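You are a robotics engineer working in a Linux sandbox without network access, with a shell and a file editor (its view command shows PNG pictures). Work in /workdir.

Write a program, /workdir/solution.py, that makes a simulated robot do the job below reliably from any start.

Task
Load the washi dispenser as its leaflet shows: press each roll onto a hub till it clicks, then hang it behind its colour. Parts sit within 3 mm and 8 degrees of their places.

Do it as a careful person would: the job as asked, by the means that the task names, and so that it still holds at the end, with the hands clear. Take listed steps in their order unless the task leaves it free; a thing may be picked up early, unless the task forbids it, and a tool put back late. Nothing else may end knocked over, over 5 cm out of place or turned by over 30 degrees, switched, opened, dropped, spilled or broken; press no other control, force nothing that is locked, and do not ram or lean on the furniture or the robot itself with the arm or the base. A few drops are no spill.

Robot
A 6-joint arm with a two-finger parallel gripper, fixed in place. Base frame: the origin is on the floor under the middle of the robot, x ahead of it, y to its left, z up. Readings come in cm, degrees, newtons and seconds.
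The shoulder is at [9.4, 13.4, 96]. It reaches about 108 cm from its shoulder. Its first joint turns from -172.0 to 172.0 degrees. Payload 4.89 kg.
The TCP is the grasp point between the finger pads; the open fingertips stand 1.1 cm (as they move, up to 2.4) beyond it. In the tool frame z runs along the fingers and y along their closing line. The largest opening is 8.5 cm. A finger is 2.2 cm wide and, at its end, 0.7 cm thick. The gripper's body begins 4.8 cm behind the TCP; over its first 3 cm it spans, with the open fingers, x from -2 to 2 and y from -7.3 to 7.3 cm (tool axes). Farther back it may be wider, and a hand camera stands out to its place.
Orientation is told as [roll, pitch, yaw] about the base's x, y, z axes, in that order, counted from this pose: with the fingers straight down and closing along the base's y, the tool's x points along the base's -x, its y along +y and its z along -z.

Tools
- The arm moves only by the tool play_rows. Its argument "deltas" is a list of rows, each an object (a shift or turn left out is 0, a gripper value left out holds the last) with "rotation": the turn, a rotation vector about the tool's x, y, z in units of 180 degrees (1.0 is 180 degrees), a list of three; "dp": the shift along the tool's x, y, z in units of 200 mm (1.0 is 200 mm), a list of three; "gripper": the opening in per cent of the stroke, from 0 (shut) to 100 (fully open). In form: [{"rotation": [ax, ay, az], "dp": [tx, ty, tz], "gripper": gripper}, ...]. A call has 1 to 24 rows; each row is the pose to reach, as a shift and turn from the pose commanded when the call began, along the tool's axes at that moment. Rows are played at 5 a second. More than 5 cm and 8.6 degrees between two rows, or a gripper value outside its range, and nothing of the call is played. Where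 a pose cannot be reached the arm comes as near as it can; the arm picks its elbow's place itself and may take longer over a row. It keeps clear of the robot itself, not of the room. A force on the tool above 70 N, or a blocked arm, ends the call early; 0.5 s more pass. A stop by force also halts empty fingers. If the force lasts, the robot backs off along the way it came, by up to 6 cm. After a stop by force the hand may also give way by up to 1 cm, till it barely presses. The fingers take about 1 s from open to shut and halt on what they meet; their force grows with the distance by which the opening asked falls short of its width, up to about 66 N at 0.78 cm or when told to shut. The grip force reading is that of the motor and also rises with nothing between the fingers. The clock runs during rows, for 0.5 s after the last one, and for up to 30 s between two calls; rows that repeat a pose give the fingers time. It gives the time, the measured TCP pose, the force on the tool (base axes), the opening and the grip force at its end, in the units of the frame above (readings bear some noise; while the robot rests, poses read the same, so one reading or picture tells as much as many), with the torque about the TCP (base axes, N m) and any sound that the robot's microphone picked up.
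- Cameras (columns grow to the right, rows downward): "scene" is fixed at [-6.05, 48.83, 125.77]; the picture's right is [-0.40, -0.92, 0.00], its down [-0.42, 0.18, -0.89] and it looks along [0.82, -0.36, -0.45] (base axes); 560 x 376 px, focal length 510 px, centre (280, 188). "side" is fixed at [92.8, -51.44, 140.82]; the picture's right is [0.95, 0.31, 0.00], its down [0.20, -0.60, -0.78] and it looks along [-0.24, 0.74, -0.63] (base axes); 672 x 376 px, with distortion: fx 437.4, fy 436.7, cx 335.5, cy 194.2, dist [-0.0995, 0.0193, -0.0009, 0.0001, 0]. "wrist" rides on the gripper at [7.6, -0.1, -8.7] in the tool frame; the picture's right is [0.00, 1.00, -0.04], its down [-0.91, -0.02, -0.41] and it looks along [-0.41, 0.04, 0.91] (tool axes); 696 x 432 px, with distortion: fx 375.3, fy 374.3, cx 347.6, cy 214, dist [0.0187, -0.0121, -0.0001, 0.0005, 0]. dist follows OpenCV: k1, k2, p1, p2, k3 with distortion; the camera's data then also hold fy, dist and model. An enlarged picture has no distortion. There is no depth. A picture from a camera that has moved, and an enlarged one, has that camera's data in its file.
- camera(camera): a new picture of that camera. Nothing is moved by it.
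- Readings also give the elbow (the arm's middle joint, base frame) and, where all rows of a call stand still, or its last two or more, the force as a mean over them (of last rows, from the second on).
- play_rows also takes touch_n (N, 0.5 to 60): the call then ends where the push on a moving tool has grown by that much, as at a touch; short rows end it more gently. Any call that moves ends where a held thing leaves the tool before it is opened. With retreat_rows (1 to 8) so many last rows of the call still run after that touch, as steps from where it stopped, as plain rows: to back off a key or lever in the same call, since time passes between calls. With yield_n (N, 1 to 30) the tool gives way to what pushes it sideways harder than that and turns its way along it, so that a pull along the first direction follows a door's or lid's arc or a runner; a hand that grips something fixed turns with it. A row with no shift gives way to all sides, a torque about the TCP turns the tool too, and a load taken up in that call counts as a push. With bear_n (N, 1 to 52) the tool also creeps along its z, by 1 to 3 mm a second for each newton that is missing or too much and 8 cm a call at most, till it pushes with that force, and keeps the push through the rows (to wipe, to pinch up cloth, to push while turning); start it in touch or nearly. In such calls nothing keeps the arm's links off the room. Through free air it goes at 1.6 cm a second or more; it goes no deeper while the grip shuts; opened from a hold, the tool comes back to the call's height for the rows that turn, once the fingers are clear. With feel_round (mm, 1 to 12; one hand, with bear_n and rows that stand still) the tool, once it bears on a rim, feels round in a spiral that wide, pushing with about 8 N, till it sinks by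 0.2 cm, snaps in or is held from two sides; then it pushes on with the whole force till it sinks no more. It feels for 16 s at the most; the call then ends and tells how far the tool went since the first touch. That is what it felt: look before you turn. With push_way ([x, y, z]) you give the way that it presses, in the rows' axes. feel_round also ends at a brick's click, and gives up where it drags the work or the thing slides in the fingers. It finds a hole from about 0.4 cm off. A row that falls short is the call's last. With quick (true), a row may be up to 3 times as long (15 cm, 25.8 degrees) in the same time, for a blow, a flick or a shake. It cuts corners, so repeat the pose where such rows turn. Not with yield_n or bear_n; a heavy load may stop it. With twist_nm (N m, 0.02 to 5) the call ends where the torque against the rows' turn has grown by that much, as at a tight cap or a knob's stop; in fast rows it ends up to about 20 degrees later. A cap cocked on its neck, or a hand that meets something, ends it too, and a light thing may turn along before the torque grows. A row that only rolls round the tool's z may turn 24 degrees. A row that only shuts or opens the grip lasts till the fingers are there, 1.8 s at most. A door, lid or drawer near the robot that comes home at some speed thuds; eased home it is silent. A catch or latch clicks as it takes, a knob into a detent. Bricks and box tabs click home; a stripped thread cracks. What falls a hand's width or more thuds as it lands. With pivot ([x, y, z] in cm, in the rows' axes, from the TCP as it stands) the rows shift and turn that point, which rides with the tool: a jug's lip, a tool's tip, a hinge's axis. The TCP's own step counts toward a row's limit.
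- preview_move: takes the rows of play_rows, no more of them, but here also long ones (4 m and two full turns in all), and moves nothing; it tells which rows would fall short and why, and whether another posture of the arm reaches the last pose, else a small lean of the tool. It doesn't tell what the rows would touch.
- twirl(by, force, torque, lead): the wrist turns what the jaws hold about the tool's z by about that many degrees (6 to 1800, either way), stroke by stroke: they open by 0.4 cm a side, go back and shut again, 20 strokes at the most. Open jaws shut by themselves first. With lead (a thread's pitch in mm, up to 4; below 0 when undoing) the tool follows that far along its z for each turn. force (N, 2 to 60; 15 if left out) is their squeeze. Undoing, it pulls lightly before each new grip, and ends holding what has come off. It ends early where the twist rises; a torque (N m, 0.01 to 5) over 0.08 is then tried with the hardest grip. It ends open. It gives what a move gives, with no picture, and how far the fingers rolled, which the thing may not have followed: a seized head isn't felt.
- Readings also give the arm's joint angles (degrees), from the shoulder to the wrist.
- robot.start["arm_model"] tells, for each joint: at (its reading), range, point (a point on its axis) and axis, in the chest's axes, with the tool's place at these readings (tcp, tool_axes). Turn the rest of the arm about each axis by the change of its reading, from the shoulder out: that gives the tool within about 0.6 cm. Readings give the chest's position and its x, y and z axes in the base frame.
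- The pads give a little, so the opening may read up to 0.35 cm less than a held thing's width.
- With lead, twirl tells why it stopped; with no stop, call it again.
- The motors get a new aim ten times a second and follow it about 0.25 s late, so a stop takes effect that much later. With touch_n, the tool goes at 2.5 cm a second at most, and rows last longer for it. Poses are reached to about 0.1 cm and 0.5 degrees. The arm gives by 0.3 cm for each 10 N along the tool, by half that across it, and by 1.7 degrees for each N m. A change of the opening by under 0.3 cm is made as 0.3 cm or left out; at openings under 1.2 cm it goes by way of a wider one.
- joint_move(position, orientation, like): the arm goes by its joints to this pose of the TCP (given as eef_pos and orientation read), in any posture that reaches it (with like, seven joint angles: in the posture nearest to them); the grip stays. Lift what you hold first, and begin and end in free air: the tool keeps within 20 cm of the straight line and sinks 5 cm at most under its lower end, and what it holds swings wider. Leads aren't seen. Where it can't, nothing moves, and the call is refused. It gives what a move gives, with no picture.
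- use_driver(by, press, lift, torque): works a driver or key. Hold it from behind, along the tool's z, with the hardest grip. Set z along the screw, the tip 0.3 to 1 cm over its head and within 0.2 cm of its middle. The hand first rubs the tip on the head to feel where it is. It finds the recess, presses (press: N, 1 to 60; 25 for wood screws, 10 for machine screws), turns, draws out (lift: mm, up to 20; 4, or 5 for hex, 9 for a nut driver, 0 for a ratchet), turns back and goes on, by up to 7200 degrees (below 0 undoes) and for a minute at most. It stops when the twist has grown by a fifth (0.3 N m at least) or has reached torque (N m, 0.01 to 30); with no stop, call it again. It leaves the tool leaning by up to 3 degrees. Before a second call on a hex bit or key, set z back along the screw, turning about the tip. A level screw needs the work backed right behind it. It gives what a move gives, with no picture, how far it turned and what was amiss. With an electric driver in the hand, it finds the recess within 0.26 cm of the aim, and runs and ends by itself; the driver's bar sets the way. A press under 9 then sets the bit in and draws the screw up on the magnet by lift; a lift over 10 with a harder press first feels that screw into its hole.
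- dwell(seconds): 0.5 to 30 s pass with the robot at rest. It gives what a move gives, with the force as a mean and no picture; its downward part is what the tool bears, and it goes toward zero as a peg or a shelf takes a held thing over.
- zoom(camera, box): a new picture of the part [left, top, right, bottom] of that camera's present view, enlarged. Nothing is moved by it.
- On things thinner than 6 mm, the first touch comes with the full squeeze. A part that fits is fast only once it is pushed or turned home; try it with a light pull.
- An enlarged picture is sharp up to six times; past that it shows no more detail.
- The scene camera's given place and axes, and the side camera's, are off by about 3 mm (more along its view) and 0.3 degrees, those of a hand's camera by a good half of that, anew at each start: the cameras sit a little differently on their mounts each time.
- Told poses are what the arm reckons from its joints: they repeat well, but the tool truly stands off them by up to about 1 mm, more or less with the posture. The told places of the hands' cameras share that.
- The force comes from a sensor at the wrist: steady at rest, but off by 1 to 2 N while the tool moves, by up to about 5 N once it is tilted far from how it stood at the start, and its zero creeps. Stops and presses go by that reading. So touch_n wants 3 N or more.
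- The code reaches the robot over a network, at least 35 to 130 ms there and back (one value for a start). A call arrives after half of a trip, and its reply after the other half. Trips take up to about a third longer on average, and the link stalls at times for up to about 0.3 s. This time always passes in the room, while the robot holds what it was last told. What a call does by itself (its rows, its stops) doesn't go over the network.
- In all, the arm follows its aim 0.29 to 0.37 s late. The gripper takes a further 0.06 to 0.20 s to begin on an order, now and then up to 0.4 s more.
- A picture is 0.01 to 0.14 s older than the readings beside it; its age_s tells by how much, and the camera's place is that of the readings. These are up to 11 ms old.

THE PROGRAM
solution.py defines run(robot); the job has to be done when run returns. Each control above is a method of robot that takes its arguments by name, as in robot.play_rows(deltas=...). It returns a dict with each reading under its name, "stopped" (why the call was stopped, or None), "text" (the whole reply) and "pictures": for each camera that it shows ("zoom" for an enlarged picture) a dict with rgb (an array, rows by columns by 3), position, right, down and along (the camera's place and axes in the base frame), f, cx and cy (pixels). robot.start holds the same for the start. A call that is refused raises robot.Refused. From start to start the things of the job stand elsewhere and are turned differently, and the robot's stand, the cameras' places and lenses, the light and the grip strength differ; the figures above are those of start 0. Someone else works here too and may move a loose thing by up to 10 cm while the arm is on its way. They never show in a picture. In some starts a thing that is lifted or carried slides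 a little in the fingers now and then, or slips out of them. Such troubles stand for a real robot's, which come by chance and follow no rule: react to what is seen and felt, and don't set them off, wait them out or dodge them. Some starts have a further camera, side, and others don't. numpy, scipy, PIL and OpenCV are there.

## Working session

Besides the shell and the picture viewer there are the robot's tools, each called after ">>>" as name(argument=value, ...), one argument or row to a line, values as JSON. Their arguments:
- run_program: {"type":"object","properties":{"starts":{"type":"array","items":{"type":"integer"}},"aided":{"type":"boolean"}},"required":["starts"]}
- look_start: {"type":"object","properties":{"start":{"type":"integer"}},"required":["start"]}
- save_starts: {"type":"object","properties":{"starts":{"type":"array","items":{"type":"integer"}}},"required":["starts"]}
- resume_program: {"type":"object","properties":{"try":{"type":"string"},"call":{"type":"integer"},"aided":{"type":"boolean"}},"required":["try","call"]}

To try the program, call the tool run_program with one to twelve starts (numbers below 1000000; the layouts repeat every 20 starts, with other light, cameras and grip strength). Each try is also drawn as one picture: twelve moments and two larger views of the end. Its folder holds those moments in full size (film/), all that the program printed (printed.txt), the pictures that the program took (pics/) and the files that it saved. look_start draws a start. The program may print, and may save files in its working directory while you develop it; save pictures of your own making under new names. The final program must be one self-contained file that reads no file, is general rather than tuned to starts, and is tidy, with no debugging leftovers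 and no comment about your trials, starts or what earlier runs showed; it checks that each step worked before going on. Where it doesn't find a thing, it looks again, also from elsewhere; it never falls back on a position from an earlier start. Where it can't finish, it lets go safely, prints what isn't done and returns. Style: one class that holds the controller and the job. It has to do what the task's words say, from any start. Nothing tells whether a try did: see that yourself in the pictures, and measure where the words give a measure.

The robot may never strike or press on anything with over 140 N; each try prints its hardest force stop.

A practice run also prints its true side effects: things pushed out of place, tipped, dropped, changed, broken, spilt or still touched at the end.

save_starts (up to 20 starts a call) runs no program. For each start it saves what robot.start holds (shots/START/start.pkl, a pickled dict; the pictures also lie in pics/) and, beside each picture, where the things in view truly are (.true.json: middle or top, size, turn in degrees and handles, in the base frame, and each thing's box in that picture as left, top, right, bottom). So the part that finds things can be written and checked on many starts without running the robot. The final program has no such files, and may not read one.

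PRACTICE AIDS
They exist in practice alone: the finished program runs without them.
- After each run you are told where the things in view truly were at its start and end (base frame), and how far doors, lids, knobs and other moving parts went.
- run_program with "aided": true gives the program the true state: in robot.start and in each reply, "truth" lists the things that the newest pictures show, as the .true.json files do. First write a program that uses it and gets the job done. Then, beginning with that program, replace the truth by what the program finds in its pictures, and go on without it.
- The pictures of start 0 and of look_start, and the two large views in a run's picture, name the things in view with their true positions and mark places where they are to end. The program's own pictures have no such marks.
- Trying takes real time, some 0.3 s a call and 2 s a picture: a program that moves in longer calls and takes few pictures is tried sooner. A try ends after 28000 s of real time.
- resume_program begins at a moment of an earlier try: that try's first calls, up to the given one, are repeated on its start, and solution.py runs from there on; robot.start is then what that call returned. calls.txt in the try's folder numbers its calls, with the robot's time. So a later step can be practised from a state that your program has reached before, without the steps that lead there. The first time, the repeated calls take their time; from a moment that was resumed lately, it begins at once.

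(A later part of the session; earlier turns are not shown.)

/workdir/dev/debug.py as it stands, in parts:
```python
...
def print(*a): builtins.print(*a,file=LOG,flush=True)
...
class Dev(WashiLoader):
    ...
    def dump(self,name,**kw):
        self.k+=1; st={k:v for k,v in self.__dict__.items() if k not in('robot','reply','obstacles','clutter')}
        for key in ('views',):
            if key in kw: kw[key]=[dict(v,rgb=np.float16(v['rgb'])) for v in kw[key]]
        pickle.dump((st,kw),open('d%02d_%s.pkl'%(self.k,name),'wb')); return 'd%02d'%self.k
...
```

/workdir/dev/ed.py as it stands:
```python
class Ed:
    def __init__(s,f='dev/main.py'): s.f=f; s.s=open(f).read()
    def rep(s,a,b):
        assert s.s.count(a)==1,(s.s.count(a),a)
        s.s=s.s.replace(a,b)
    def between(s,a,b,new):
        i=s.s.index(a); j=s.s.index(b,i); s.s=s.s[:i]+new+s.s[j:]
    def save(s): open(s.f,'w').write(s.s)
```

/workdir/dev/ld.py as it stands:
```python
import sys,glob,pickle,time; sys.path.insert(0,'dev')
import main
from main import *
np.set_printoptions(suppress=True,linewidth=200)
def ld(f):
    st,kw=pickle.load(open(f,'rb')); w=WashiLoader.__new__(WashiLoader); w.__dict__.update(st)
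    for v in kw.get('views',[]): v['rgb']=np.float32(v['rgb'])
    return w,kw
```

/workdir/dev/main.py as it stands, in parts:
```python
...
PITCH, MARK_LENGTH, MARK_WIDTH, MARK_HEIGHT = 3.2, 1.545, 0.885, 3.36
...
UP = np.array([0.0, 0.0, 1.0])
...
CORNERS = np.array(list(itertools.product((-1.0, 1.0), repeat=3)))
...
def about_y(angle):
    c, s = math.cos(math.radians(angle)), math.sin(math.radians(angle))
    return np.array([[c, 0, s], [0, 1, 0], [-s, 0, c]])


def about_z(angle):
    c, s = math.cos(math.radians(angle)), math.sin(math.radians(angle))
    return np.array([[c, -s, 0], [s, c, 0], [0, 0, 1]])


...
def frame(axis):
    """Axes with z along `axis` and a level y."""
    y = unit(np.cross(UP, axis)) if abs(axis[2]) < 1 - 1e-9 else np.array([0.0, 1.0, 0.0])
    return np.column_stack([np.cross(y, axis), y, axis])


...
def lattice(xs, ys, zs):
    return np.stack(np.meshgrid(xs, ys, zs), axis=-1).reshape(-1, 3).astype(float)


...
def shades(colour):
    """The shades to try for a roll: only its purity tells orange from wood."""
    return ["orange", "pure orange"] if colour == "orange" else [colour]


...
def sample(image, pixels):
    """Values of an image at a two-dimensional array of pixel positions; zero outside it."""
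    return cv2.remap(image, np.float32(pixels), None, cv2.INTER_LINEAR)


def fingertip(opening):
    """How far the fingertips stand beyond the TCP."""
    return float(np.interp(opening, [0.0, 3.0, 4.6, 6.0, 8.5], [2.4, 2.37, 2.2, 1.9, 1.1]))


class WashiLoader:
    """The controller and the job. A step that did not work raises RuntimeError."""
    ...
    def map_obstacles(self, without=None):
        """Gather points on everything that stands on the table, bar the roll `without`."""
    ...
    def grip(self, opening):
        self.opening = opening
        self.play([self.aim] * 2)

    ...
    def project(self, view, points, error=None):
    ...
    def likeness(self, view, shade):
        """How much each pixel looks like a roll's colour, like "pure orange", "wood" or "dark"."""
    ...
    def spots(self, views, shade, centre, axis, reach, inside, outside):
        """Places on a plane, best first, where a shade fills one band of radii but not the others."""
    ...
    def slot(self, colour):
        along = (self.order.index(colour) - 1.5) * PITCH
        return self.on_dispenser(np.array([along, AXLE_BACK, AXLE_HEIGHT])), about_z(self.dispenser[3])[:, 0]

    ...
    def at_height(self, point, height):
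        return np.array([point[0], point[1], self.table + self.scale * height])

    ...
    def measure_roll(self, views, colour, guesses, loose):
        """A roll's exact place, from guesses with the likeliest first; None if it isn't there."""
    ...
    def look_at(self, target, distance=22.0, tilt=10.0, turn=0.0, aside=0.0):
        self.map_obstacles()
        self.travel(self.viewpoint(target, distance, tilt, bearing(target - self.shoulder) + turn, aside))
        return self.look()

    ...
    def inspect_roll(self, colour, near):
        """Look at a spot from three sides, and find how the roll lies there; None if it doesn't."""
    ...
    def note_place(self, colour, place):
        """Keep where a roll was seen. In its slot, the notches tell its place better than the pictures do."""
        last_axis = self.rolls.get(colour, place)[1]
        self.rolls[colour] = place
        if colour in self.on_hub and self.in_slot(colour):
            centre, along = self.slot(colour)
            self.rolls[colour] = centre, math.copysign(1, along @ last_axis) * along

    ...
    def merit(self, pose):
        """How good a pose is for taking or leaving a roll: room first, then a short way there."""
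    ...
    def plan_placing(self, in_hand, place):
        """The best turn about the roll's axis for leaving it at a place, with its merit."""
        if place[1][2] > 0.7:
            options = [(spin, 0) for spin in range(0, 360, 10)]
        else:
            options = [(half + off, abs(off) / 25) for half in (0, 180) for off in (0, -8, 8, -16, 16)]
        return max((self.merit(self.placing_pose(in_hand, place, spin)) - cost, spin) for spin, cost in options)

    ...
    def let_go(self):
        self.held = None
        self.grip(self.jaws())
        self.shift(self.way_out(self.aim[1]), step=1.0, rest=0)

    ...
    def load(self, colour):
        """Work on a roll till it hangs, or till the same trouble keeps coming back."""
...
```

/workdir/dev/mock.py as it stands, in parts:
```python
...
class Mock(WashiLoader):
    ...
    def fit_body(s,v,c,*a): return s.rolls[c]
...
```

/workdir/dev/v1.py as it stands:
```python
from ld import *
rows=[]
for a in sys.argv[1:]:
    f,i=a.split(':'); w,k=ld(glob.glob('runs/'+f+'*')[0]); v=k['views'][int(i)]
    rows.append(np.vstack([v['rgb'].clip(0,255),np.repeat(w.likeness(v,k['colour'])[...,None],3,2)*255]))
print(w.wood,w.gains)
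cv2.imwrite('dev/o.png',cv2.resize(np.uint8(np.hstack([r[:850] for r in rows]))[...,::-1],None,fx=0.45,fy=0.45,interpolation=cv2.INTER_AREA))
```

View /workdir/dev/o.png

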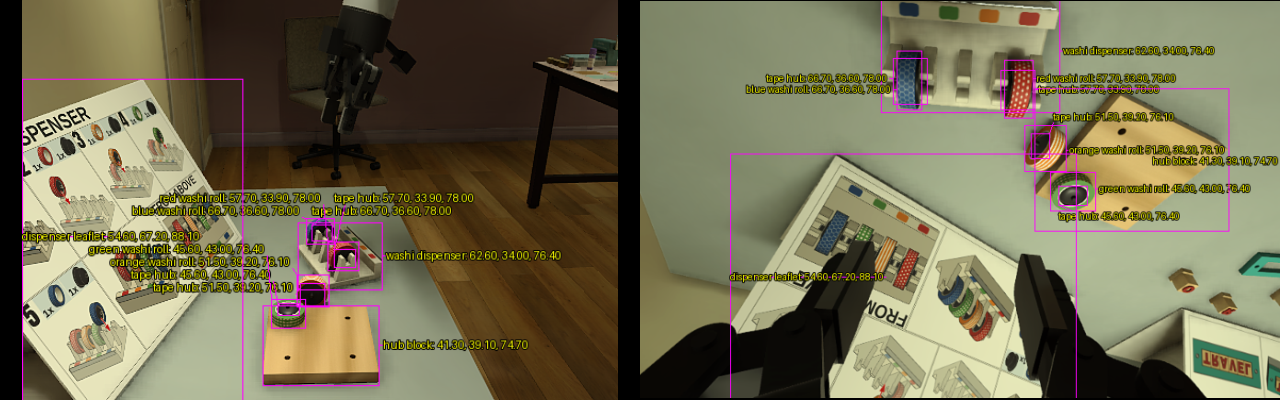

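```bash
cd /workdir && L=runs/028_start4105/log.txt; awk '/PICK orange/{f=1} f' $L | head -8 | cut -c1-110; awk '/PICK green/{f=1} f' $L | grep -v -E " (disp|hubs) " | sed -E "s/true None.*//; s/ +/ /g; s/'//g" | cut -c1-120 | sed -n '3,17p'; python - <<'EOF'
import sys; sys.path.insert(0,'dev')
from ld import *
for d in (23,25,27,29,31,33):
    w,k=ld(glob.glob(f'runs/028_start4105/d{d}_*')[0]); print(d,np.round(k['centre'],1),np.round(w.rolls['orange'][0],1))
EOF
python dev/v1.py 028_start4105/d23_:0 028_start4105/d23_:1 028_start4105/d24_:1 028_start4105/d24_:2
```

```text
PICK orange #161 t209
  d17 roll orange  1.0 ([90.33, 41.6, 74.58], 'd', [-0.13, -0.02, 0.01], '0.0') true None
  in hand [[-0.24, 0.0, 1.84], [0.18, -0.0, -0.98]] w 4.52
  d18 roll orange loose 1.0 ([36.45, 36.91, 88.32], 'd', [-0.03, -0.04, 0.08], '0.3') true None
  d19 hub 1.0 ([37.06, 35.3, 75.59], [-0.02, 0.01, 0.0])
   #184 t242 [] stopped in row 18: TOUCH F [1.0, -0.4, 1.1] w 4.52
  lowered: off [0.05, -0.0, -0.34] F [1.0, -0.4, 1.1]
   #201 t264 [] stopped in row 14: TOUCH F [0.5, -0.1, 1.5] w 3.41
green: the fingers didnt close on the roll
 d80 body green ([[75.33, 46.42, 74.59], [-0.0, -0.01, 1.0]], d, [-0.06, -0.01, -0.44], 0.4) 
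 d81 roll green loose 0.9 ([75.32, 46.43, 74.57], d, [-0.02, 0.01, -0.02], 0.6) 
PICK green #890 t1150
 d82 roll green 1.0 ([75.32, 46.45, 74.58], d, [-0.0, 0.02, 0.01], 0.0) 
 in hand [[0.02, -0.0, 1.72], [0.0, 0.0, -1.0]] w 4.6
 d83 roll green loose 1.0 ([45.54, 42.98, 88.84], d, [-0.01, -0.08, 0.39], 0.8) 
 d84 hub 1.0 ([45.66, 43.04, 75.59], [0.07, -0.01, -0.0])
 #911 t1177 [] stopped in row 15: TOUCH F [-0.8, -0.4, 1.2] w 4.52
 lowered: off [-0.07, -0.03, 0.16] F [-0.8, -0.4, 1.2]
 #914 t1180 [heard: snap] F [-0.3, -2.8, 10.2] w 4.52
PICK green #918 t1186
 d85 roll green 1.0 ([45.64, 43.03, 76.5], d, [-0.02, -0.01, 0.01], 0.0) 
 #927 t1200 [] stopped in row 16: TOUCH F [-2.8, -0.9, 5.0] w 5.72
green: the fingers met something
23 [49.7 17.9 79.7] [45.7 35.9 76.2]
25 [57.2 19.6 79.7] [45.7 35.9 76.2]
27 [41.1 17.9 75. ] [45.7 35.9 76.2]
29 [33. 17. 75.] [45.7 35.9 76.2]
31 [43.3 17.  75. ] [45.7 35.9 76.2]
33 [37.8 -7.5 79.7] [45.7 35.9 76.2]
0.4109940528869629 [0.98039216 0.91820043 1.1243956 ]
```

View /workdir/dev/o.png

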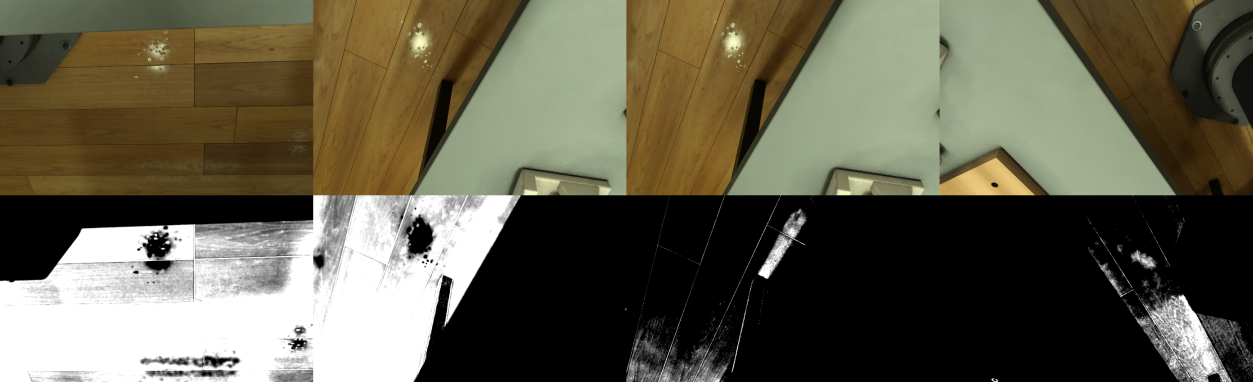

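```bash
cd /workdir; cat > dev/sv.py <<'EOF'
"""collect the wide search views of all runs -> dev/search.pkl"""
from ld import *
import json,os
def A(v): return np.column_stack([v['right'],v['down'],v['along']])
def view(j,ref):
    v={a:(np.array(x) if isinstance(x,list) else x) for a,x in json.load(open(j)).items()}
    v['rgb']=cv2.imread(j[:-4]+'png')[...,::-1].copy(); v['hand']=[(h-ref['position'])@A(ref)@A(v).T+v['position'] for h in ref['hand']]; return v
S=[]
for r in sorted(glob.glob('runs/0*')):
    if int(r[5:8])<19: continue
    J=sorted(glob.glob(r+'/pics/*wrist.json'),key=lambda j:int(os.path.basename(j).split('_')[0])); P=None; seen=[]
    for f in sorted(glob.glob(r+'/d*_body.pkl'),key=lambda f:int(os.path.basename(f)[1:].split('_')[0]))[:40]:
        w,k=ld(f); c=k['colour'].split()[-1]
        if len(k['views'])!=3: continue
        p=w.fit_body(k['views'],k['colour'],k['centre'],k['axes']); true=p and p[0]
        if f.endswith('4105/d23_body.pkl'): true=np.array([51.5,39.2,76.1])
        if true is None or any(np.linalg.norm(true-t)<1 for t in seen): continue
        if P is None: P=np.array([json.load(open(j))['position'] for j in J])
        i=np.argmin(np.linalg.norm(P-k['views'][0]['position'],axis=1))
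        if P[i-3:i,2].min()<w.table+30: continue
        seen.append(true); S.append((f[5:-9],w.__dict__,c,true,[view(j,k['views'][0]) for j in J[i-3:i]]))
pickle.dump(S,open('dev/search.pkl','wb')); print(len(S))
EOF
timeout 500 python dev/sv.py; cat > /tmp/t.py <<'EOF'
import sys; sys.path.insert(0,'dev')
from ld import *
for f,st,c,true,V in pickle.load(open('dev/search.pkl','rb')):
    if '4105/d23' in f:
        w=WashiLoader.__new__(WashiLoader); w.__dict__.update(st); rows=[]
        for v in V:
            u,t=np.int32(w.project(v,true)); crop=lambda a:cv2.resize(cv2.getRectSubPix(np.uint8(a),(130,100),(float(u),float(t))),None,fx=2,fy=2)
            rows.append(np.vstack([crop(v['rgb']),crop(np.dstack([w.likeness(v,'orange'),w.likeness(v,'pure orange'),w.likeness(v,'pure orange')])*255)]))
        cv2.imwrite('dev/o.png',np.hstack(rows)[...,::-1])
EOF
python /tmp/t.py
```

```text
27
```

View /workdir/dev/o.png

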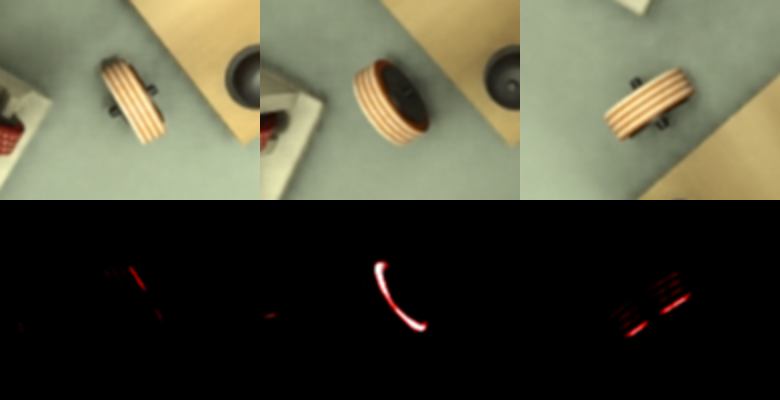

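```bash
cd /workdir && cat > /tmp/e.py <<'EOF'
import sys; sys.path.insert(0,'dev')
from ed import Ed
e=Ed()
e.rep('''    """The shades to try for a roll: only its purity tells orange from wood."""
    return ["orange", "pure orange"] if''','''    """The shades to try for a roll. Only its purity tells orange from wood, and its stripes blur to wood."""
    return ["orange", "pure orange", "wood"] if''')
e.rep('''            values = sample(self.likeness(view, shade), pixels) * seen
''','''            values = sample(self.likeness(view, shade), pixels) * seen
            if alone:
                patches = np.uint8((cv2.blur(values, (3, 3)) > 0.05) | (seen == 0))
                values *= 1 - cv2.dilate(cv2.erode(patches, np.uint8(radii < 1.25 * inside[1])), np.uint8(radii < border))
''')
e.rep('''    def spots(self, views, shade, centre, axis, reach, inside, outside):
        """Places on a plane, best first, where a shade fills one band of radii but not the others."""
''','''    def spots(self, views, shade, centre, axis, reach, inside, outside, alone=False):
        """Places on a plane, best first, where a shade fills one band of radii but not the others.

        With `alone`, wide expanses of the shade, such as a wooden floor, don't count.
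        """
''')
e.between('''            blobs = [spot for shade, height in''','''        raise RuntimeError("the roll is nowhere''','''            for point in itertools.islice(self.likely_places(views, colour, last, reach), 4):
                place = self.inspect_roll(colour, point)
                if place is not None:
                    self.note_place(colour, place)
                    self.lost.discard(colour)
                    return
''')
e.rep('''    def search_roll(self, colour):
''','''    def likely_places(self, views, colour, last, reach):
        """Distinct places that show a roll's colour, the strong and the near ones first."""
        blobs = [spot for shade, height in itertools.product(shades(colour), (1.2, 2.6, 4.2, 6.0)) for spot in
                 self.spots(views, shade, self.at_height(last, height), UP, reach, (0, 2.3), [(3.3, 4.0)], alone=True)]
        given = []
        for _, point in sorted(blobs, key=lambda spot: np.linalg.norm(spot[1] - last) / (4 * reach) - spot[0]):
            if all(np.linalg.norm((point - other)[:2]) > 4 for other in given):
                given.append(point)
                yield point

    def search_roll(self, colour):
''')
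e.save()
EOF
python /tmp/e.py; cat > dev/t15.py <<'EOF'
from ld import *
out=[]
for f,st,c,true,V in pickle.load(open('dev/search.pkl','rb')):
    w=WashiLoader.__new__(WashiLoader); w.__dict__.update(st)
    w.boards=[b if len(b)>4 else b[0]+lattice(np.linspace(0,1,35),np.linspace(0,1,25),0)[:,:2]@(b[1:3]-b[0]) for b in w.boards]
    last=w.rolls[c][0]; P=list(w.likely_places(V,c,last,20)); d=[np.linalg.norm((p-true)[:2]) for p in P]
    i=int(np.argmin(d)) if P else -1
    out.append('%s %s rank %d/%d off %.1f dz %.1f'%(f.replace('start',''),c[0],i,len(P),d[i] if P else 99,(P[i]-true)[2] if P else 0))
for i in range(0,len(out),3): print(' | '.join(out[i:i+3]))
EOF
python dev/t15.py; cat /tmp/m0 | cut -c1-150
```

```text
019_0/d26 g rank 0/1 off 0.0 dz 0.5 | 020_1/d13 r rank 0/1 off 0.1 dz -1.6 | 020_1/d16 o rank 0/2 off 0.1 dz 0.4
020_1/d30 g rank 0/1 off 0.1 dz 1.1 | 020_10/d13 r rank 0/1 off 0.0 dz -0.2 | 020_10/d22 o rank 0/5 off 0.1 dz 0.1
020_10/d36 g rank 0/1 off 0.1 dz -0.2 | 020_8/d10 r rank 0/1 off 0.1 dz 0.5 | 020_8/d16 r rank 0/1 off 0.4 dz -1.1
020_8/d25 o rank 0/6 off 1.6 dz -1.5 | 020_8/d37 g rank 0/1 off 0.2 dz -1.6 | 020_9/d13 r rank 0/2 off 0.2 dz -1.1
020_9/d21 o rank 0/1 off 0.2 dz 0.5 | 020_9/d24 o rank 0/4 off 0.2 dz 0.8 | 020_9/d27 o rank 0/4 off 0.2 dz 0.9
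020_9/d41 g rank 0/1 off 2.2 dz 4.6 | 022_15/d10 r rank 0/1 off 0.1 dz 1.5 | 022_19/d17 r rank 0/1 off 0.0 dz -0.1
022_31/d34 g rank 0/1 off 0.2 dz -0.1 | 022_31/d50 b rank 0/1 off 0.2 dz -0.1 | 024_15/d19 o rank 0/3 off 0.0 dz 0.5
026_3004/d13 r rank 0/2 off 0.4 dz 1.9 | 026_3011/d35 o rank 0/5 off 0.1 dz 1.0 | 026_3011/d78 g rank 0/1 off 0.1 dz -0.1
027_3016/d22 o rank 0/1 off 0.1 dz 0.5 | 027_3016/d35 g rank 0/1 off 0.0 dz 0.5 | 028_4105/d23 o rank 1/7 off 0.3 dz -1.1
262 FAIL 14 ['green: no free grasp'] 16s
20 bases 300 runs 1 bad
```

```bash
cd /workdir && cat > /tmp/e.py <<'EOF'
import sys; sys.path.insert(0,'dev')
from ed import Ed
e=Ed()
e.rep('''    """The shades to try for a roll. Only its purity tells orange from wood, and its stripes blur to wood."""
    return ["orange", "pure orange", "wood"] if''','''    """The shades to try for a roll: only its purity tells orange from wood."""
    return ["orange", "pure orange"] if''')
e.rep('''        blobs = [spot for shade, height in itertools.product(shades(colour), (1.2''','''        from_afar = shades(colour) + ["wood"] * (colour == "orange")  # its stripes blur to a pale tone
        blobs = [spot for shade, height in itertools.product(from_afar, (1.2''')
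e.rep('''        self.grip(8.5)
        for reach in (20, 60):
            if reach == 20:
                views = [self.look_at(last, 36, 5, turn, aside) for turn, aside in ((0, -9), (0, 9), (90, 0))]
''','''        turn = next(self.search_turns)
        self.grip(8.5)
        for reach in (20, 60):
            if reach == 20:
                views = [self.look_at(last, 36, 5, turn + more, aside) for more, aside in ((0, -9), (0, 9), (90, 0))]
''')
e.rep("self.inspect_roll(colour, point)","self.inspect_roll(colour, point, turn)")
e.rep("def inspect_roll(self, colour, near):","def inspect_roll(self, colour, near, turn):")
e.rep("self.look_at(near, 22, 32, turn), near + 3.4 * CORNERS) for turn in (-120, 0, 120)]","self.look_at(near, 22, 32, turn + more), near + 3.4 * CORNERS) for more in (-120, 0, 120)]")
e.rep('''        self.barred = []         # poses at which the arm was hindered
''','''        self.barred = []         # poses at which the arm was hindered
        self.search_turns = itertools.cycle((0, -40, 40))  # each search looks from other sides than the last
''')
e.rep('''        except RuntimeError:
            self.let_go()
            raise
''','''        except RuntimeError:
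            if just_seen and self.opening > 0:
                self.barred.append((position, axes))
            self.let_go()
            raise
''')
e.rep('''        if pose is None:
            raise RuntimeError("no free grasp")''','''        if pose is None:
            self.barred = []
            raise RuntimeError("no free grasp")''')
e.rep('''        self.in_work, troubles, failed = colour, [], False
''','''        self.in_work, self.barred, troubles, failed = colour, [], [], False
''')
e.save()
EOF
python /tmp/e.py; cat > /tmp/t.py <<'EOF'
import sys; sys.path.insert(0,'dev')
from ld import *
for d in ('020_start8/d17','020_start8/d28','020_start8/d38'):
    w,k=ld(glob.glob('runs/'+d+'_*')[0]); c=k['colour']; p=w.measure_roll(**k) or k['guesses'][0]; w.rolls[c]=p
    w.clutter=np.zeros((0,3)); w.reply={'width':6,'joint angles':np.zeros(7)}; w.map_obstacles(c); R=about_z(w.dispenser[3])
    print(d,c,np.round((p[0]-w.dispenser[:3])@R/w.scale+MARK_HEIGHT*UP,2),np.round(p[1]@R,2))
    for depth,off in ((1.3,0),(.7,0),(.7,.5),(.7,-.5),(.4,.7),(.4,-.7)):
        best=[]
        for side,lean,spin in itertools.product((1,-1),range(0,91,10),range(0,360,10)):
            ax=frame(-side*p[1])@about_z(spin)@about_y(lean)
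            if ax[2,2]<0: best.append((round(float(w.merit((p[0]-(fingertip(4.6)-depth)*ax[:,2]+off*ax[:,0],ax))),2),side,lean,spin))
        m=max(best); ax=frame(-m[1]*p[1])@about_z(m[3])@about_y(m[2]); ih=(np.array([-off,0,fingertip(4.6)-depth]),p[1]@ax); S=w.slot(c)
        print('  ',depth,off,m,[round(float(w.plan_placing(ih,(S[0],s*S[1]))[0]),2) for s in (1,-1)])
EOF
python /tmp/t.py
```

```text
020_start8/d17 red [-3.71  2.07  3.8 ] [ 0.21  0.94 -0.27]
   1.3 0 (-0.28, -1, 70, 330) [0.85, 0.85]
   0.7 0 (0.09, -1, 30, 350) [-1.28, -0.41]
   0.7 0.5 (0.68, -1, 80, 350) [1.41, 1.41]
   0.7 -0.5 (0.33, 1, 90, 10) [1.41, 1.41]
   0.4 0.7 (0.95, -1, 90, 0) [1.41, 1.41]
   0.4 -0.7 (0.75, 1, 90, 10) [1.41, 1.41]
020_start8/d28 orange [-18.41 -15.73   2.69] [-0.  0.  1.]
   1.3 0 (0.51, 1, 0, 180) [-1.5, -6.17]
   0.7 0 (1.42, 1, 20, 290) [-2.2, -3.61]
   0.7 0.5 (1.44, 1, 50, 290) [-0.16, -0.82]
   0.7 -0.5 (1.41, 1, 10, 310) [-3.42, -5.33]
   0.4 0.7 (1.44, 1, 60, 300) [0.16, -0.65]
   0.4 -0.7 (1.42, 1, 20, 290) [-1.57, -3.61]
020_start8/d38 green [1.55 5.35 4.31] [1.   0.01 0.01]
   1.3 0 (1.43, 1, 90, 20) [1.18, 1.18]
   0.7 0 (1.43, 1, 90, 20) [1.41, 1.41]
   0.7 0.5 (1.43, 1, 90, 20) [1.41, 1.41]
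   0.7 -0.5 (1.43, 1, 90, 20) [1.41, 1.41]
   0.4 0.7 (1.44, 1, 90, 30) [1.41, 1.41]
   0.4 -0.7 (1.44, 1, 90, 30) [1.41, 1.41]
```

```bash
cd /workdir && wc -l dev/main.py && sed -n 1,420p dev/main.py
```

```text
1419 dev/main.py
"""Load the washi dispenser: click each roll onto a hub, then hang it behind its colour.

Lengths are in cm, angles in degrees, forces in N. A pose is (position, matrix of tool axes).
A roll's place is (centre, axis); on a hub, the axis points from the flange to the dome.
"""
import itertools
import math
import re

import cv2
import numpy as np
from scipy import ndimage
from scipy.optimize import least_squares, minimize
from scipy.spatial import cKDTree
from scipy.spatial.transform import Rotation

# The kit's proportions. Its true size is measured, and kept as a factor in `scale`.
ROLL_RADIUS, CORE_RADIUS, ROLL_WIDTH = 2.35, 1.715, 1.46
FLANGE_RADIUS, FLANGE_THICKNESS, BARREL_RADIUS, HUB_LENGTH = 1.86, 0.19, 1.52, 2.88
BLOCK_SIDE, BLOCK_HEIGHT, HUB_SPACING = 14.05, 1.77, 8.27
PITCH, MARK_LENGTH, MARK_WIDTH, MARK_HEIGHT = 3.2, 1.545, 0.885, 3.36
AXLE_BACK, AXLE_HEIGHT, PRONG_HEIGHT = 5.28, 4.19, 5.4
CAUGHT = 0.8  # up to this far over its place, the notches already hold a hub's pins
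HUES = {"red": 4.0, "orange": 44.0, "green": 103.0, "blue": -144.0}

PAD_HALF_WIDTH = 1.1
SIGHT = 14.0  # a line of sight this far inward of the fingers' direction passes a held roll
GIVE = np.array([0.015, 0.015, 0.035])  # cm per N along the tool's axes
UP = np.array([0.0, 0.0, 1.0])
FINGERS_DOWN = np.diag([-1.0, 1.0, -1.0])
CORNERS = np.array(list(itertools.product((-1.0, 1.0), repeat=3)))


def unit(v):
    return v / np.maximum(np.linalg.norm(v, axis=-1, keepdims=True), 1e-12)


def about_y(angle):
    c, s = math.cos(math.radians(angle)), math.sin(math.radians(angle))
    return np.array([[c, 0, s], [0, 1, 0], [-s, 0, c]])


def about_z(angle):
    c, s = math.cos(math.radians(angle)), math.sin(math.radians(angle))
    return np.array([[c, -s, 0], [s, c, 0], [0, 0, 1]])


def bearing(v):
    return math.degrees(math.atan2(v[1], v[0]))


def angle_between(a, b):
    return math.degrees(math.acos(np.clip(unit(a) @ unit(b), -1, 1)))


def frame(axis):
    """Axes with z along `axis` and a level y."""
    y = unit(np.cross(UP, axis)) if abs(axis[2]) < 1 - 1e-9 else np.array([0.0, 1.0, 0.0])
    return np.column_stack([np.cross(y, axis), y, axis])


def spokes(axis, count):
    """Evenly spread unit vectors square to `axis`."""
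    angles = np.arange(count) * 2 * np.pi / count
    return np.column_stack([np.cos(angles), np.sin(angles)]) @ frame(axis)[:, :2].T


def lattice(xs, ys, zs):
    return np.stack(np.meshgrid(xs, ys, zs), axis=-1).reshape(-1, 3).astype(float)


def crossing(origins, directions):
    """The point that lies nearest to all these lines."""
    across = np.eye(3) - directions[:, :, None] * directions[:, None]
    return np.linalg.lstsq(across.sum(axis=0), np.einsum("nij,nj->i", across, origins), rcond=None)[0]


def hue_weights(colour):
    """Weights on red, green and blue that respond to this colour and not to grey."""
    c, s = math.cos(math.radians(HUES[colour])), math.sin(math.radians(HUES[colour]))
    return c * np.array([1, -0.5, -0.5]) + s * np.array([0, 0.866, -0.866])


def shades(colour):
    """The shades to try for a roll: only its purity tells orange from wood."""
    return ["orange", "pure orange"] if colour == "orange" else [colour]


def chroma(rgb):
    """Complex colour: the angle is the hue, the length the saturation."""
    r, g, b = np.moveaxis(np.log(np.float32(rgb) + 8), -1, 0)
    return r - (g + b) / 2 + 0.866j * (g - b)


def sample(image, pixels):
    """Values of an image at a two-dimensional array of pixel positions; zero outside it."""
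    return cv2.remap(image, np.float32(pixels), None, cv2.INTER_LINEAR)


def fingertip(opening):
    """How far the fingertips stand beyond the TCP."""
    return float(np.interp(opening, [0.0, 3.0, 4.6, 6.0, 8.5], [2.4, 2.37, 2.2, 1.9, 1.1]))


class WashiLoader:
    """The controller and the job. A step that did not work raises RuntimeError."""

    def __init__(self, robot):
        self.robot = robot
        self.reply = robot.start
        self.aim = self.measured_pose()
        self.opening = robot.start["width"]
        self.read_arm_model()
        position, axes = self.aim
        picture = robot.start["pictures"]["wrist"]
        self.lens = (picture["position"] - position) @ axes
        self.lens_slant = angle_between(picture["along"], axes[:, 2])
        self.lens_error = np.zeros(6)
        self.gains = np.ones(3, np.float32)
        self.wood = 0.35
        self.scale = 1.0
        self.table = None
        self.dispenser = None    # middle of the row of colour marks, and its bearing
        self.order = []          # the marks from left to right, which is the leaflet's order
        self.block = None        # middle of the hub block's top, and its bearing
        self.hubs = []           # feet of the hubs that are still free
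        self.rolls = {}
        self.lost = set()        # rolls that have to be looked for
        self.fallen = set()      # rolls that slipped and have not been taken up since
        self.on_hub = set()      # rolls that carry a hub
        self.clicked = dict.fromkeys(HUES, False)
        self.in_work = None
        self.held = None
        self.in_hand = None      # the held roll's place in the tool frame
        self.boards = []         # points on the face of each leaflet
        self.clutter = np.zeros((0, 3))
        self.obstacles = cKDTree(self.clutter)
        self.barred = []         # poses at which the arm was hindered
        self.search_turns = itertools.cycle((0, -40, 40))  # each search looks from other sides than the last

    # ------------------------------------------------------------------ the arm's geometry

    def read_arm_model(self):
        """Link lengths and joint limits, from the arm model turned back to zero."""
        model = self.robot.start["arm_model"]
        self.joint_numbers = real = [i for i, (low, high) in enumerate(model["range"]) if high > low]
        points = np.array([model["point"][i] for i in real] + [model["tcp"]])
        axes = np.array([model["axis"][i] for i in real] + list(model["tool_axes"]))
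        for k, i in enumerate(real):
            back = Rotation.from_rotvec(-model["at"][i] * unit(axes[k]), degrees=True)
            points[k + 1:] = points[k] + back.apply(points[k + 1:] - points[k])
            axes[k + 1:] = back.apply(axes[k + 1:])
        self.limits = np.array(model["range"])[real]
        self.shoulder = points[0] + self.robot.start["chest position"]
        self.upper_arm, self.forearm = np.diff(points[1:4, 2])
        self.wrist_length = points[6, 0] - points[4, 0]
        self.side_offset = points[4, 1] - points[0, 1]
        self.hand_length = points[6, 1] - points[4, 1]
        self.zero_axes = np.round(axes[6:]).T

    def pose_of(self, q):
        swing, pitch = about_z(q[0]), about_y(q[1] + q[2] - q[3])
        wrist = (self.upper_arm * about_y(q[1])[:, 2] + self.forearm * about_y(q[1] + q[2])[:, 2]
                 + self.wrist_length * pitch[:, 0] + [0, self.side_offset, 0])
        roll = Rotation.from_euler("x", -q[4], degrees=True).as_matrix()
        axes = swing @ pitch @ roll @ about_y(q[5]) @ self.zero_axes
        return self.shoulder + swing @ wrist + self.hand_length * axes[:, 2], axes

    def joints_of(self, position, axes):
        """Joint angles with the elbow up, or None where the pose is out of reach."""
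        wrist = position - self.hand_length * axes[:, 2] - self.shoulder
        radius = math.hypot(wrist[0], wrist[1])
        if radius < 1.5 * self.side_offset:
            return None
        swing = math.atan2(wrist[1], wrist[0]) - math.asin(self.side_offset / radius)
        m = about_z(-math.degrees(swing)) @ axes @ self.zero_axes.T
        pitch = math.atan2(-m[0, 1], -m[2, 1])
        out = math.sqrt(radius ** 2 - self.side_offset ** 2) - self.wrist_length * math.cos(pitch)
        high = wrist[2] + self.wrist_length * math.sin(pitch)
        a, b = self.upper_arm, self.forearm
        bend = (out ** 2 + high ** 2 - a ** 2 - b ** 2) / (2 * a * b)
        if abs(bend) > 0.998:
            return None
        elbow = math.acos(bend)
        lift = math.atan2(out, high) - math.atan2(b * math.sin(elbow), a + b * bend)
        q = np.degrees([swing, lift, elbow, lift + elbow - pitch,
                        math.acos(max(-1, min(1, m[1, 1]))), math.atan2(-m[1, 0], m[1, 2])])
        return q if np.all(q > self.limits[:, 0]) and np.all(q < self.limits[:, 1]) else None

    def ease(self, q, position):
        """How far a posture is from the joints' ends and from the robot itself; 1 is comfortable."""
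        elbow_to_mast = self.upper_arm * math.sin(math.radians(min(q[1], 0))) * math.cos(math.radians(q[0] - 40))
        return min(abs(q[:, None] - self.limits).min() / 2 - 0.5, (q[0] + 107) / 3, (elbow_to_mast + 13) / 2,
                   (q[2] - 10) / 4, (q[4] - 12) / 4, (142 - q[4]) / 4,
                   (np.linalg.norm((position - self.shoulder)[:2]) - 24) / 3)

    def hand_boxes(self, opening):
        """Middles and half sizes of boxes round the hand; the first four are the fingers."""
        side, tip = opening / 2, fingertip(opening)
        paired = [((0, side + 0.35, tip - 1.95), (PAD_HALF_WIDTH, 0.35, 1.95)),
                  ((0, side + 1.05, tip - 2.25), (0.8, 0.35, 1.65)),
                  ((0, side + 1.6, tip - 5.3), (1.5, 1.9, 1.7))]
        boxes = [(np.multiply(middle, (1, sign, 1)), half) for middle, half in paired for sign in (1, -1)]
        boxes += [((0, 0, -6.9), (2.0, 7.3, 2.1)),
                  ((-4.4, 0, -9.9), (1.2, 3.0, 2.0)),
                  (self.lens + (0.5, 0, -1.0), (1.7, 1.7, 1.8))]
        return np.array([box[0] for box in boxes]), np.array([box[1] for box in boxes])

    def arm_spine(self, position, axes, q):
        """Points along the middle of the wrist and the forearm."""
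        swing = about_z(q[0])
        across, ahead = swing[:, 1], swing @ about_y(q[1] + q[2] - q[3])[:, 0]
        wrist = position - self.hand_length * axes[:, 2]
        knee = wrist - self.wrist_length * ahead
        end = knee - self.side_offset * across
        links = [(position - 12 * axes[:, 2], wrist - 3 * axes[:, 2], 6), (wrist, knee - 3 * ahead, 5),
                 (knee, end - 3 * across, 6), (end, end - self.forearm * swing @ about_y(q[1] + q[2])[:, 2], 11)]
        return np.vstack([np.linspace(*link) for link in links])

    # ------------------------------------------------------------------ keeping clear

    def map_obstacles(self, without=None):
        """Gather points on everything that stands on the table, bar the roll `without`."""
        s, parts = self.scale, [self.clutter]
        if self.dispenser is not None:
            along = np.linspace(-7, 7, 25)
            shape = [lattice(along, [-0.8, 0, 0.6], [2.4, MARK_HEIGHT]), lattice(along, np.linspace(1, 8.8, 9), 1.35)]
            faces = lattice(np.arange(-2, 3) * PITCH, [-0.54, 0, 0.54], 0).sum(axis=1)
            for height in np.linspace(1.9, PRONG_HEIGHT, 8):
                half = np.interp(height, [1.35, PRONG_HEIGHT], [2.05, 1.2])
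                shape.append(lattice(faces, [AXLE_BACK - half, AXLE_BACK, AXLE_BACK + half], height))
            parts.append(self.on_dispenser(np.vstack(shape)))
        if self.block is not None:
            across = np.linspace(-0.5, 0.5, 15) * BLOCK_SIDE * s
            parts.append(self.block[:3] + lattice(across, across, -0.4) @ about_z(self.block[3]).T)
        for foot in self.hubs:
            parts += [foot + s * (BARREL_RADIUS * spokes(UP, 16) + 1.6 * UP), [foot + 2.4 * s * UP]]
        for colour, (centre, axis) in self.rolls.items():
            if colour not in (without, self.held):
                parts.append(self.hull((centre, axis), 0))
                if colour in self.on_hub:
                    parts.append(centre + s * HUB_LENGTH * np.outer([0.5, -0.5], axis))
        self.obstacles = cKDTree(np.vstack(parts))

    def room(self, position, axes, opening, passing=False):
        """The robot's tightest gap as a share of a comfortable one; -inf where it can't reach."""
        q = self.joints_of(position, axes)
        if q is None:
            return -math.inf
        if any(np.linalg.norm(position - p) < 6 and np.trace(axes.T @ r) > 2.8 for p, r in self.barred):
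            return -1.0
        if self.table is None:
            return self.ease(q, position)
        spine = self.arm_spine(position, axes, q)
        arm = min(self.obstacles.query(spine)[0].min(), spine[:, 2].min() - self.table) - 4.4
        middles, halves = self.hand_boxes(opening)
        wanted = [1.0 if passing else 0.35] * 4 + [1.2] * 5
        if passing and self.held:
            centre, axis = self.in_hand
            extent = np.maximum(ROLL_RADIUS * np.sqrt(1 - axis.clip(-1, 1) ** 2) + ROLL_WIDTH / 2 * abs(axis), 1.4)
            middles, halves = np.vstack([middles, centre]), np.vstack([halves, self.scale * extent])
            wanted.append(1.0)
        gaps = position[2] + middles @ axes[2] - halves @ abs(axes[2]) - self.table
        if not passing:
            gaps[:4] += 0.4
        near = self.obstacles.data[self.obstacles.query_ball_point(position - 5 * axes[:, 2], 14)]
        if len(near):
            beyond = abs(((near - position) @ axes)[:, None] - middles) - halves
            apart = np.linalg.norm(beyond.clip(0), axis=2) + beyond.max(axis=2).clip(None, 0)
            gaps = np.minimum(gaps, apart.min(axis=0))
        return min(self.ease(q, position), arm / 2.5, (gaps / wanted).min())

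    def sweep(self, start, goal, straight):
        """Poses from one to the other, the wrist turning within its limits; None if there are none."""
        ends = self.joints_of(*start), self.joints_of(*goal)
        if ends[0] is None or ends[1] is None:
            return None
        change = ends[1] - ends[0]
        count = math.ceil(max(np.linalg.norm(goal[0] - start[0]) / 2.5, abs(change).max() / 5, 1))
        poses, last = [], ends[0]
        for share in np.arange(1, count + 1) / count:
            position, axes = self.pose_of(ends[0] + share * change)
            if straight:
                position = start[0] + share * (goal[0] - start[0])
                q = self.joints_of(position, axes)
                if q is None or abs(q - last).max() > 25 or q[2] > max(ends[0][2], ends[1][2], 145) + 1:
                    return None
                last = q
            poses.append((position, axes))
        return poses

    def route(self, goal):
        """The shortest way through free air to a pose, passing over everything low."""
        start, width, ways = self.aim, self.reply["width"], []
        for rise, straight in itertools.product((0, 4, 9, 16, 28), (True, False)):
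            height = max(min(start[0][2], goal[0][2]), (self.table or 0) + 10.5) + rise
            first, last = [(p + UP * max(0, height - p[2]), axes) for p, axes in (start, goal)]
            middle = (first[0] + last[0]) / 2
            inward = middle + 12 * unit((self.shoulder - middle) * (1, 1, 0))
            for via in ([], [(first[0], last[1])], [(last[0], first[1])], [(inward, first[1]), (inward, last[1])]):
                stops = [start, first, *via, last, goal]
                legs = [self.sweep(a, b, straight) for a, b in zip(stops, stops[1:])]
                if all(legs):
                    strays = self.held is not None and (len(via) > 1 or not straight)
                    ways.append((sum(map(len, legs)) + 40 * strays, sum(legs, [])))
        at_start, at_goal = (0.9 * self.room(*end, width, True) - 0.1 for end in (start, goal))
        best, most = None, 0.3
        for _, poses in sorted(ways, key=lambda way: way[0]):
            least = math.inf
            for i, pose in enumerate(poses):
                room = self.room(*pose, width, True)
                if room < min(1.2, at_start + 0.1 * i, at_goal + 0.1 * (len(poses) - 1 - i)):
                    least = min(least, room)
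                if least < most:
                    break
            if least == math.inf:
                return poses
            if least > most:
                best, most = poses, least
        if best is None:
            raise RuntimeError("no free way for the arm")
        return best

    # ------------------------------------------------------------------ moving

    def measured_pose(self):
        turn = Rotation.from_euler("xyz", self.reply["orientation"], degrees=True)
        return np.array(self.reply["eef_pos"], float), turn.as_matrix() @ FINGERS_DOWN

    def check_reach(self, rows, poses):
        short = re.search(r"fall short: row (\d+)", self.robot.preview_move(deltas=rows)["text"])
        if short:
            self.barred.append(poses[int(short[1]) - 1])
            raise RuntimeError("the arm would get in its own way")

    def play(self, poses, **stops):
        """Play poses as rows. Tells whether a touch ended them."""
        for first in range(0, len(poses), 22):
            part, (origin, axes) = poses[first:first + 22], self.aim
            rows = [{"dp": ((p - origin) @ axes / 20).tolist(),
                     "rotation": (Rotation.from_matrix(axes.T @ r).as_rotvec() / np.pi).tolist(),
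                     "gripper": float(min(100, self.opening / 8.5 * 100))} for p, r in part]
            if len(poses) > 4:
                self.check_reach(rows, part)
            self.reply = self.robot.play_rows(deltas=rows, **stops)
            text, stopped = self.reply["text"], self.reply["stopped"]
            for sound in re.findall("heard.*(snap|pop)", text):
                self.clicked[self.in_work] = sound == "snap"
            short = "out of reach" in text
            self.aim = self.measured_pose() if stopped or short else part[-1]
            if self.held and self.reply["width"] < 1.6 * ROLL_RADIUS * self.scale:
                centre, axis = self.held_place()
                self.rolls[self.held] = self.at_height(centre, ROLL_RADIUS), axis
                self.fallen.add(self.held)
                self.held = None
                raise RuntimeError("the roll slipped from the fingers")
            if stopped and stops:
                return True
            if stopped or short:
                self.barred.append(self.aim)
                raise RuntimeError(stopped or "the arm fell short of its aim")
        return False

    def follow(self, poses, step=4.0, rest=2, **stops):
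        """Go along a string of poses, at most `step` a row, easing in and out."""
        poses = [self.aim] + poses
        turns = [Rotation.from_matrix(a[1].T @ b[1]).as_rotvec(degrees=True) for a, b in zip(poses, poses[1:])]
        shifts = [b[0] - a[0] for a, b in zip(poses, poses[1:])]
        costs = [max(np.linalg.norm(d) / step, np.linalg.norm(t) / 8, 1e-9) for d, t in zip(shifts, turns)]
        marks = np.concatenate([[0], np.cumsum(costs)])
        speeds = np.array([0.4] + [1.0] * math.ceil(marks[-1] - 0.8) + [0.4])
        rows = []
        for at in np.interp(np.cumsum(speeds) / speeds.sum() * marks[-1], marks, np.arange(len(marks))):
            i = min(int(at), len(costs) - 1)
            turn = Rotation.from_rotvec((at - i) * turns[i], degrees=True).as_matrix()
            rows.append((poses[i][0] + (at - i) * shifts[i], poses[i][1] @ turn))
        return self.play(rows + rows[-1:] * rest, **stops)

    def shift(self, by, **how):
        return self.follow([(self.aim[0] + by, self.aim[1])], **how)

    def travel(self, goal):
        if self.room(*self.aim, self.reply["width"], True) < -0.5:
            self.shift(7 * UP, step=1.5)
        self.follow(self.route(goal))
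        self.aim = self.measured_pose()

    def settle_at(self, goal):
        """A short move through free air, repeated till the tool really is there."""
        for _ in range(3):
            self.follow([goal], step=2.0)
            self.aim = self.measured_pose()
            if np.linalg.norm(self.aim[0] - goal[0]) < 0.03:
                break

    def grip(self, opening):
        self.opening = opening
        self.play([self.aim] * 2)

    # ------------------------------------------------------------------ pictures

    def camera_pose(self, view, error=None):
        error = self.lens_error if error is None else error
        axes = np.column_stack([view["right"], view["down"], view["along"]])
        return view["position"] + axes @ error[:3], axes @ cv2.Rodrigues(np.radians(error[3:]))[0]

    def project(self, view, points, error=None):
        eye, axes = self.camera_pose(view, error)
        local = (points - eye) @ axes
        x, y = np.moveaxis(local[..., :2] / local[..., 2:].clip(0.3), -1, 0)
        k1, k2, p1, p2, k3 = view.get("dist", np.zeros(5))
        r2 = (x * x + y * y).clip(0, 2)
        radial = 1 + r2 * (k1 + r2 * (k2 + r2 * k3))
        u = x * radial + 2 * p1 * x * y + p2 * (r2 + 2 * x * x)
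        v = y * radial + 2 * p2 * x * y + p1 * (r2 + 2 * y * y)
        return np.stack([view["cx"] + view["f"] * u, view["cy"] + view.get("fy", view["f"]) * v], axis=-1) - 0.5

    def rays(self, view, pixels):
        matrix = np.array([[view["f"], 0, view["cx"]], [0, view.get("fy", view["f"]), view["cy"]], [0, 0, 1]])
        flat = cv2.undistortPoints(np.float64(pixels).reshape(-1, 1, 2) + 0.5, matrix, view.get("dist"))[:, 0]
```

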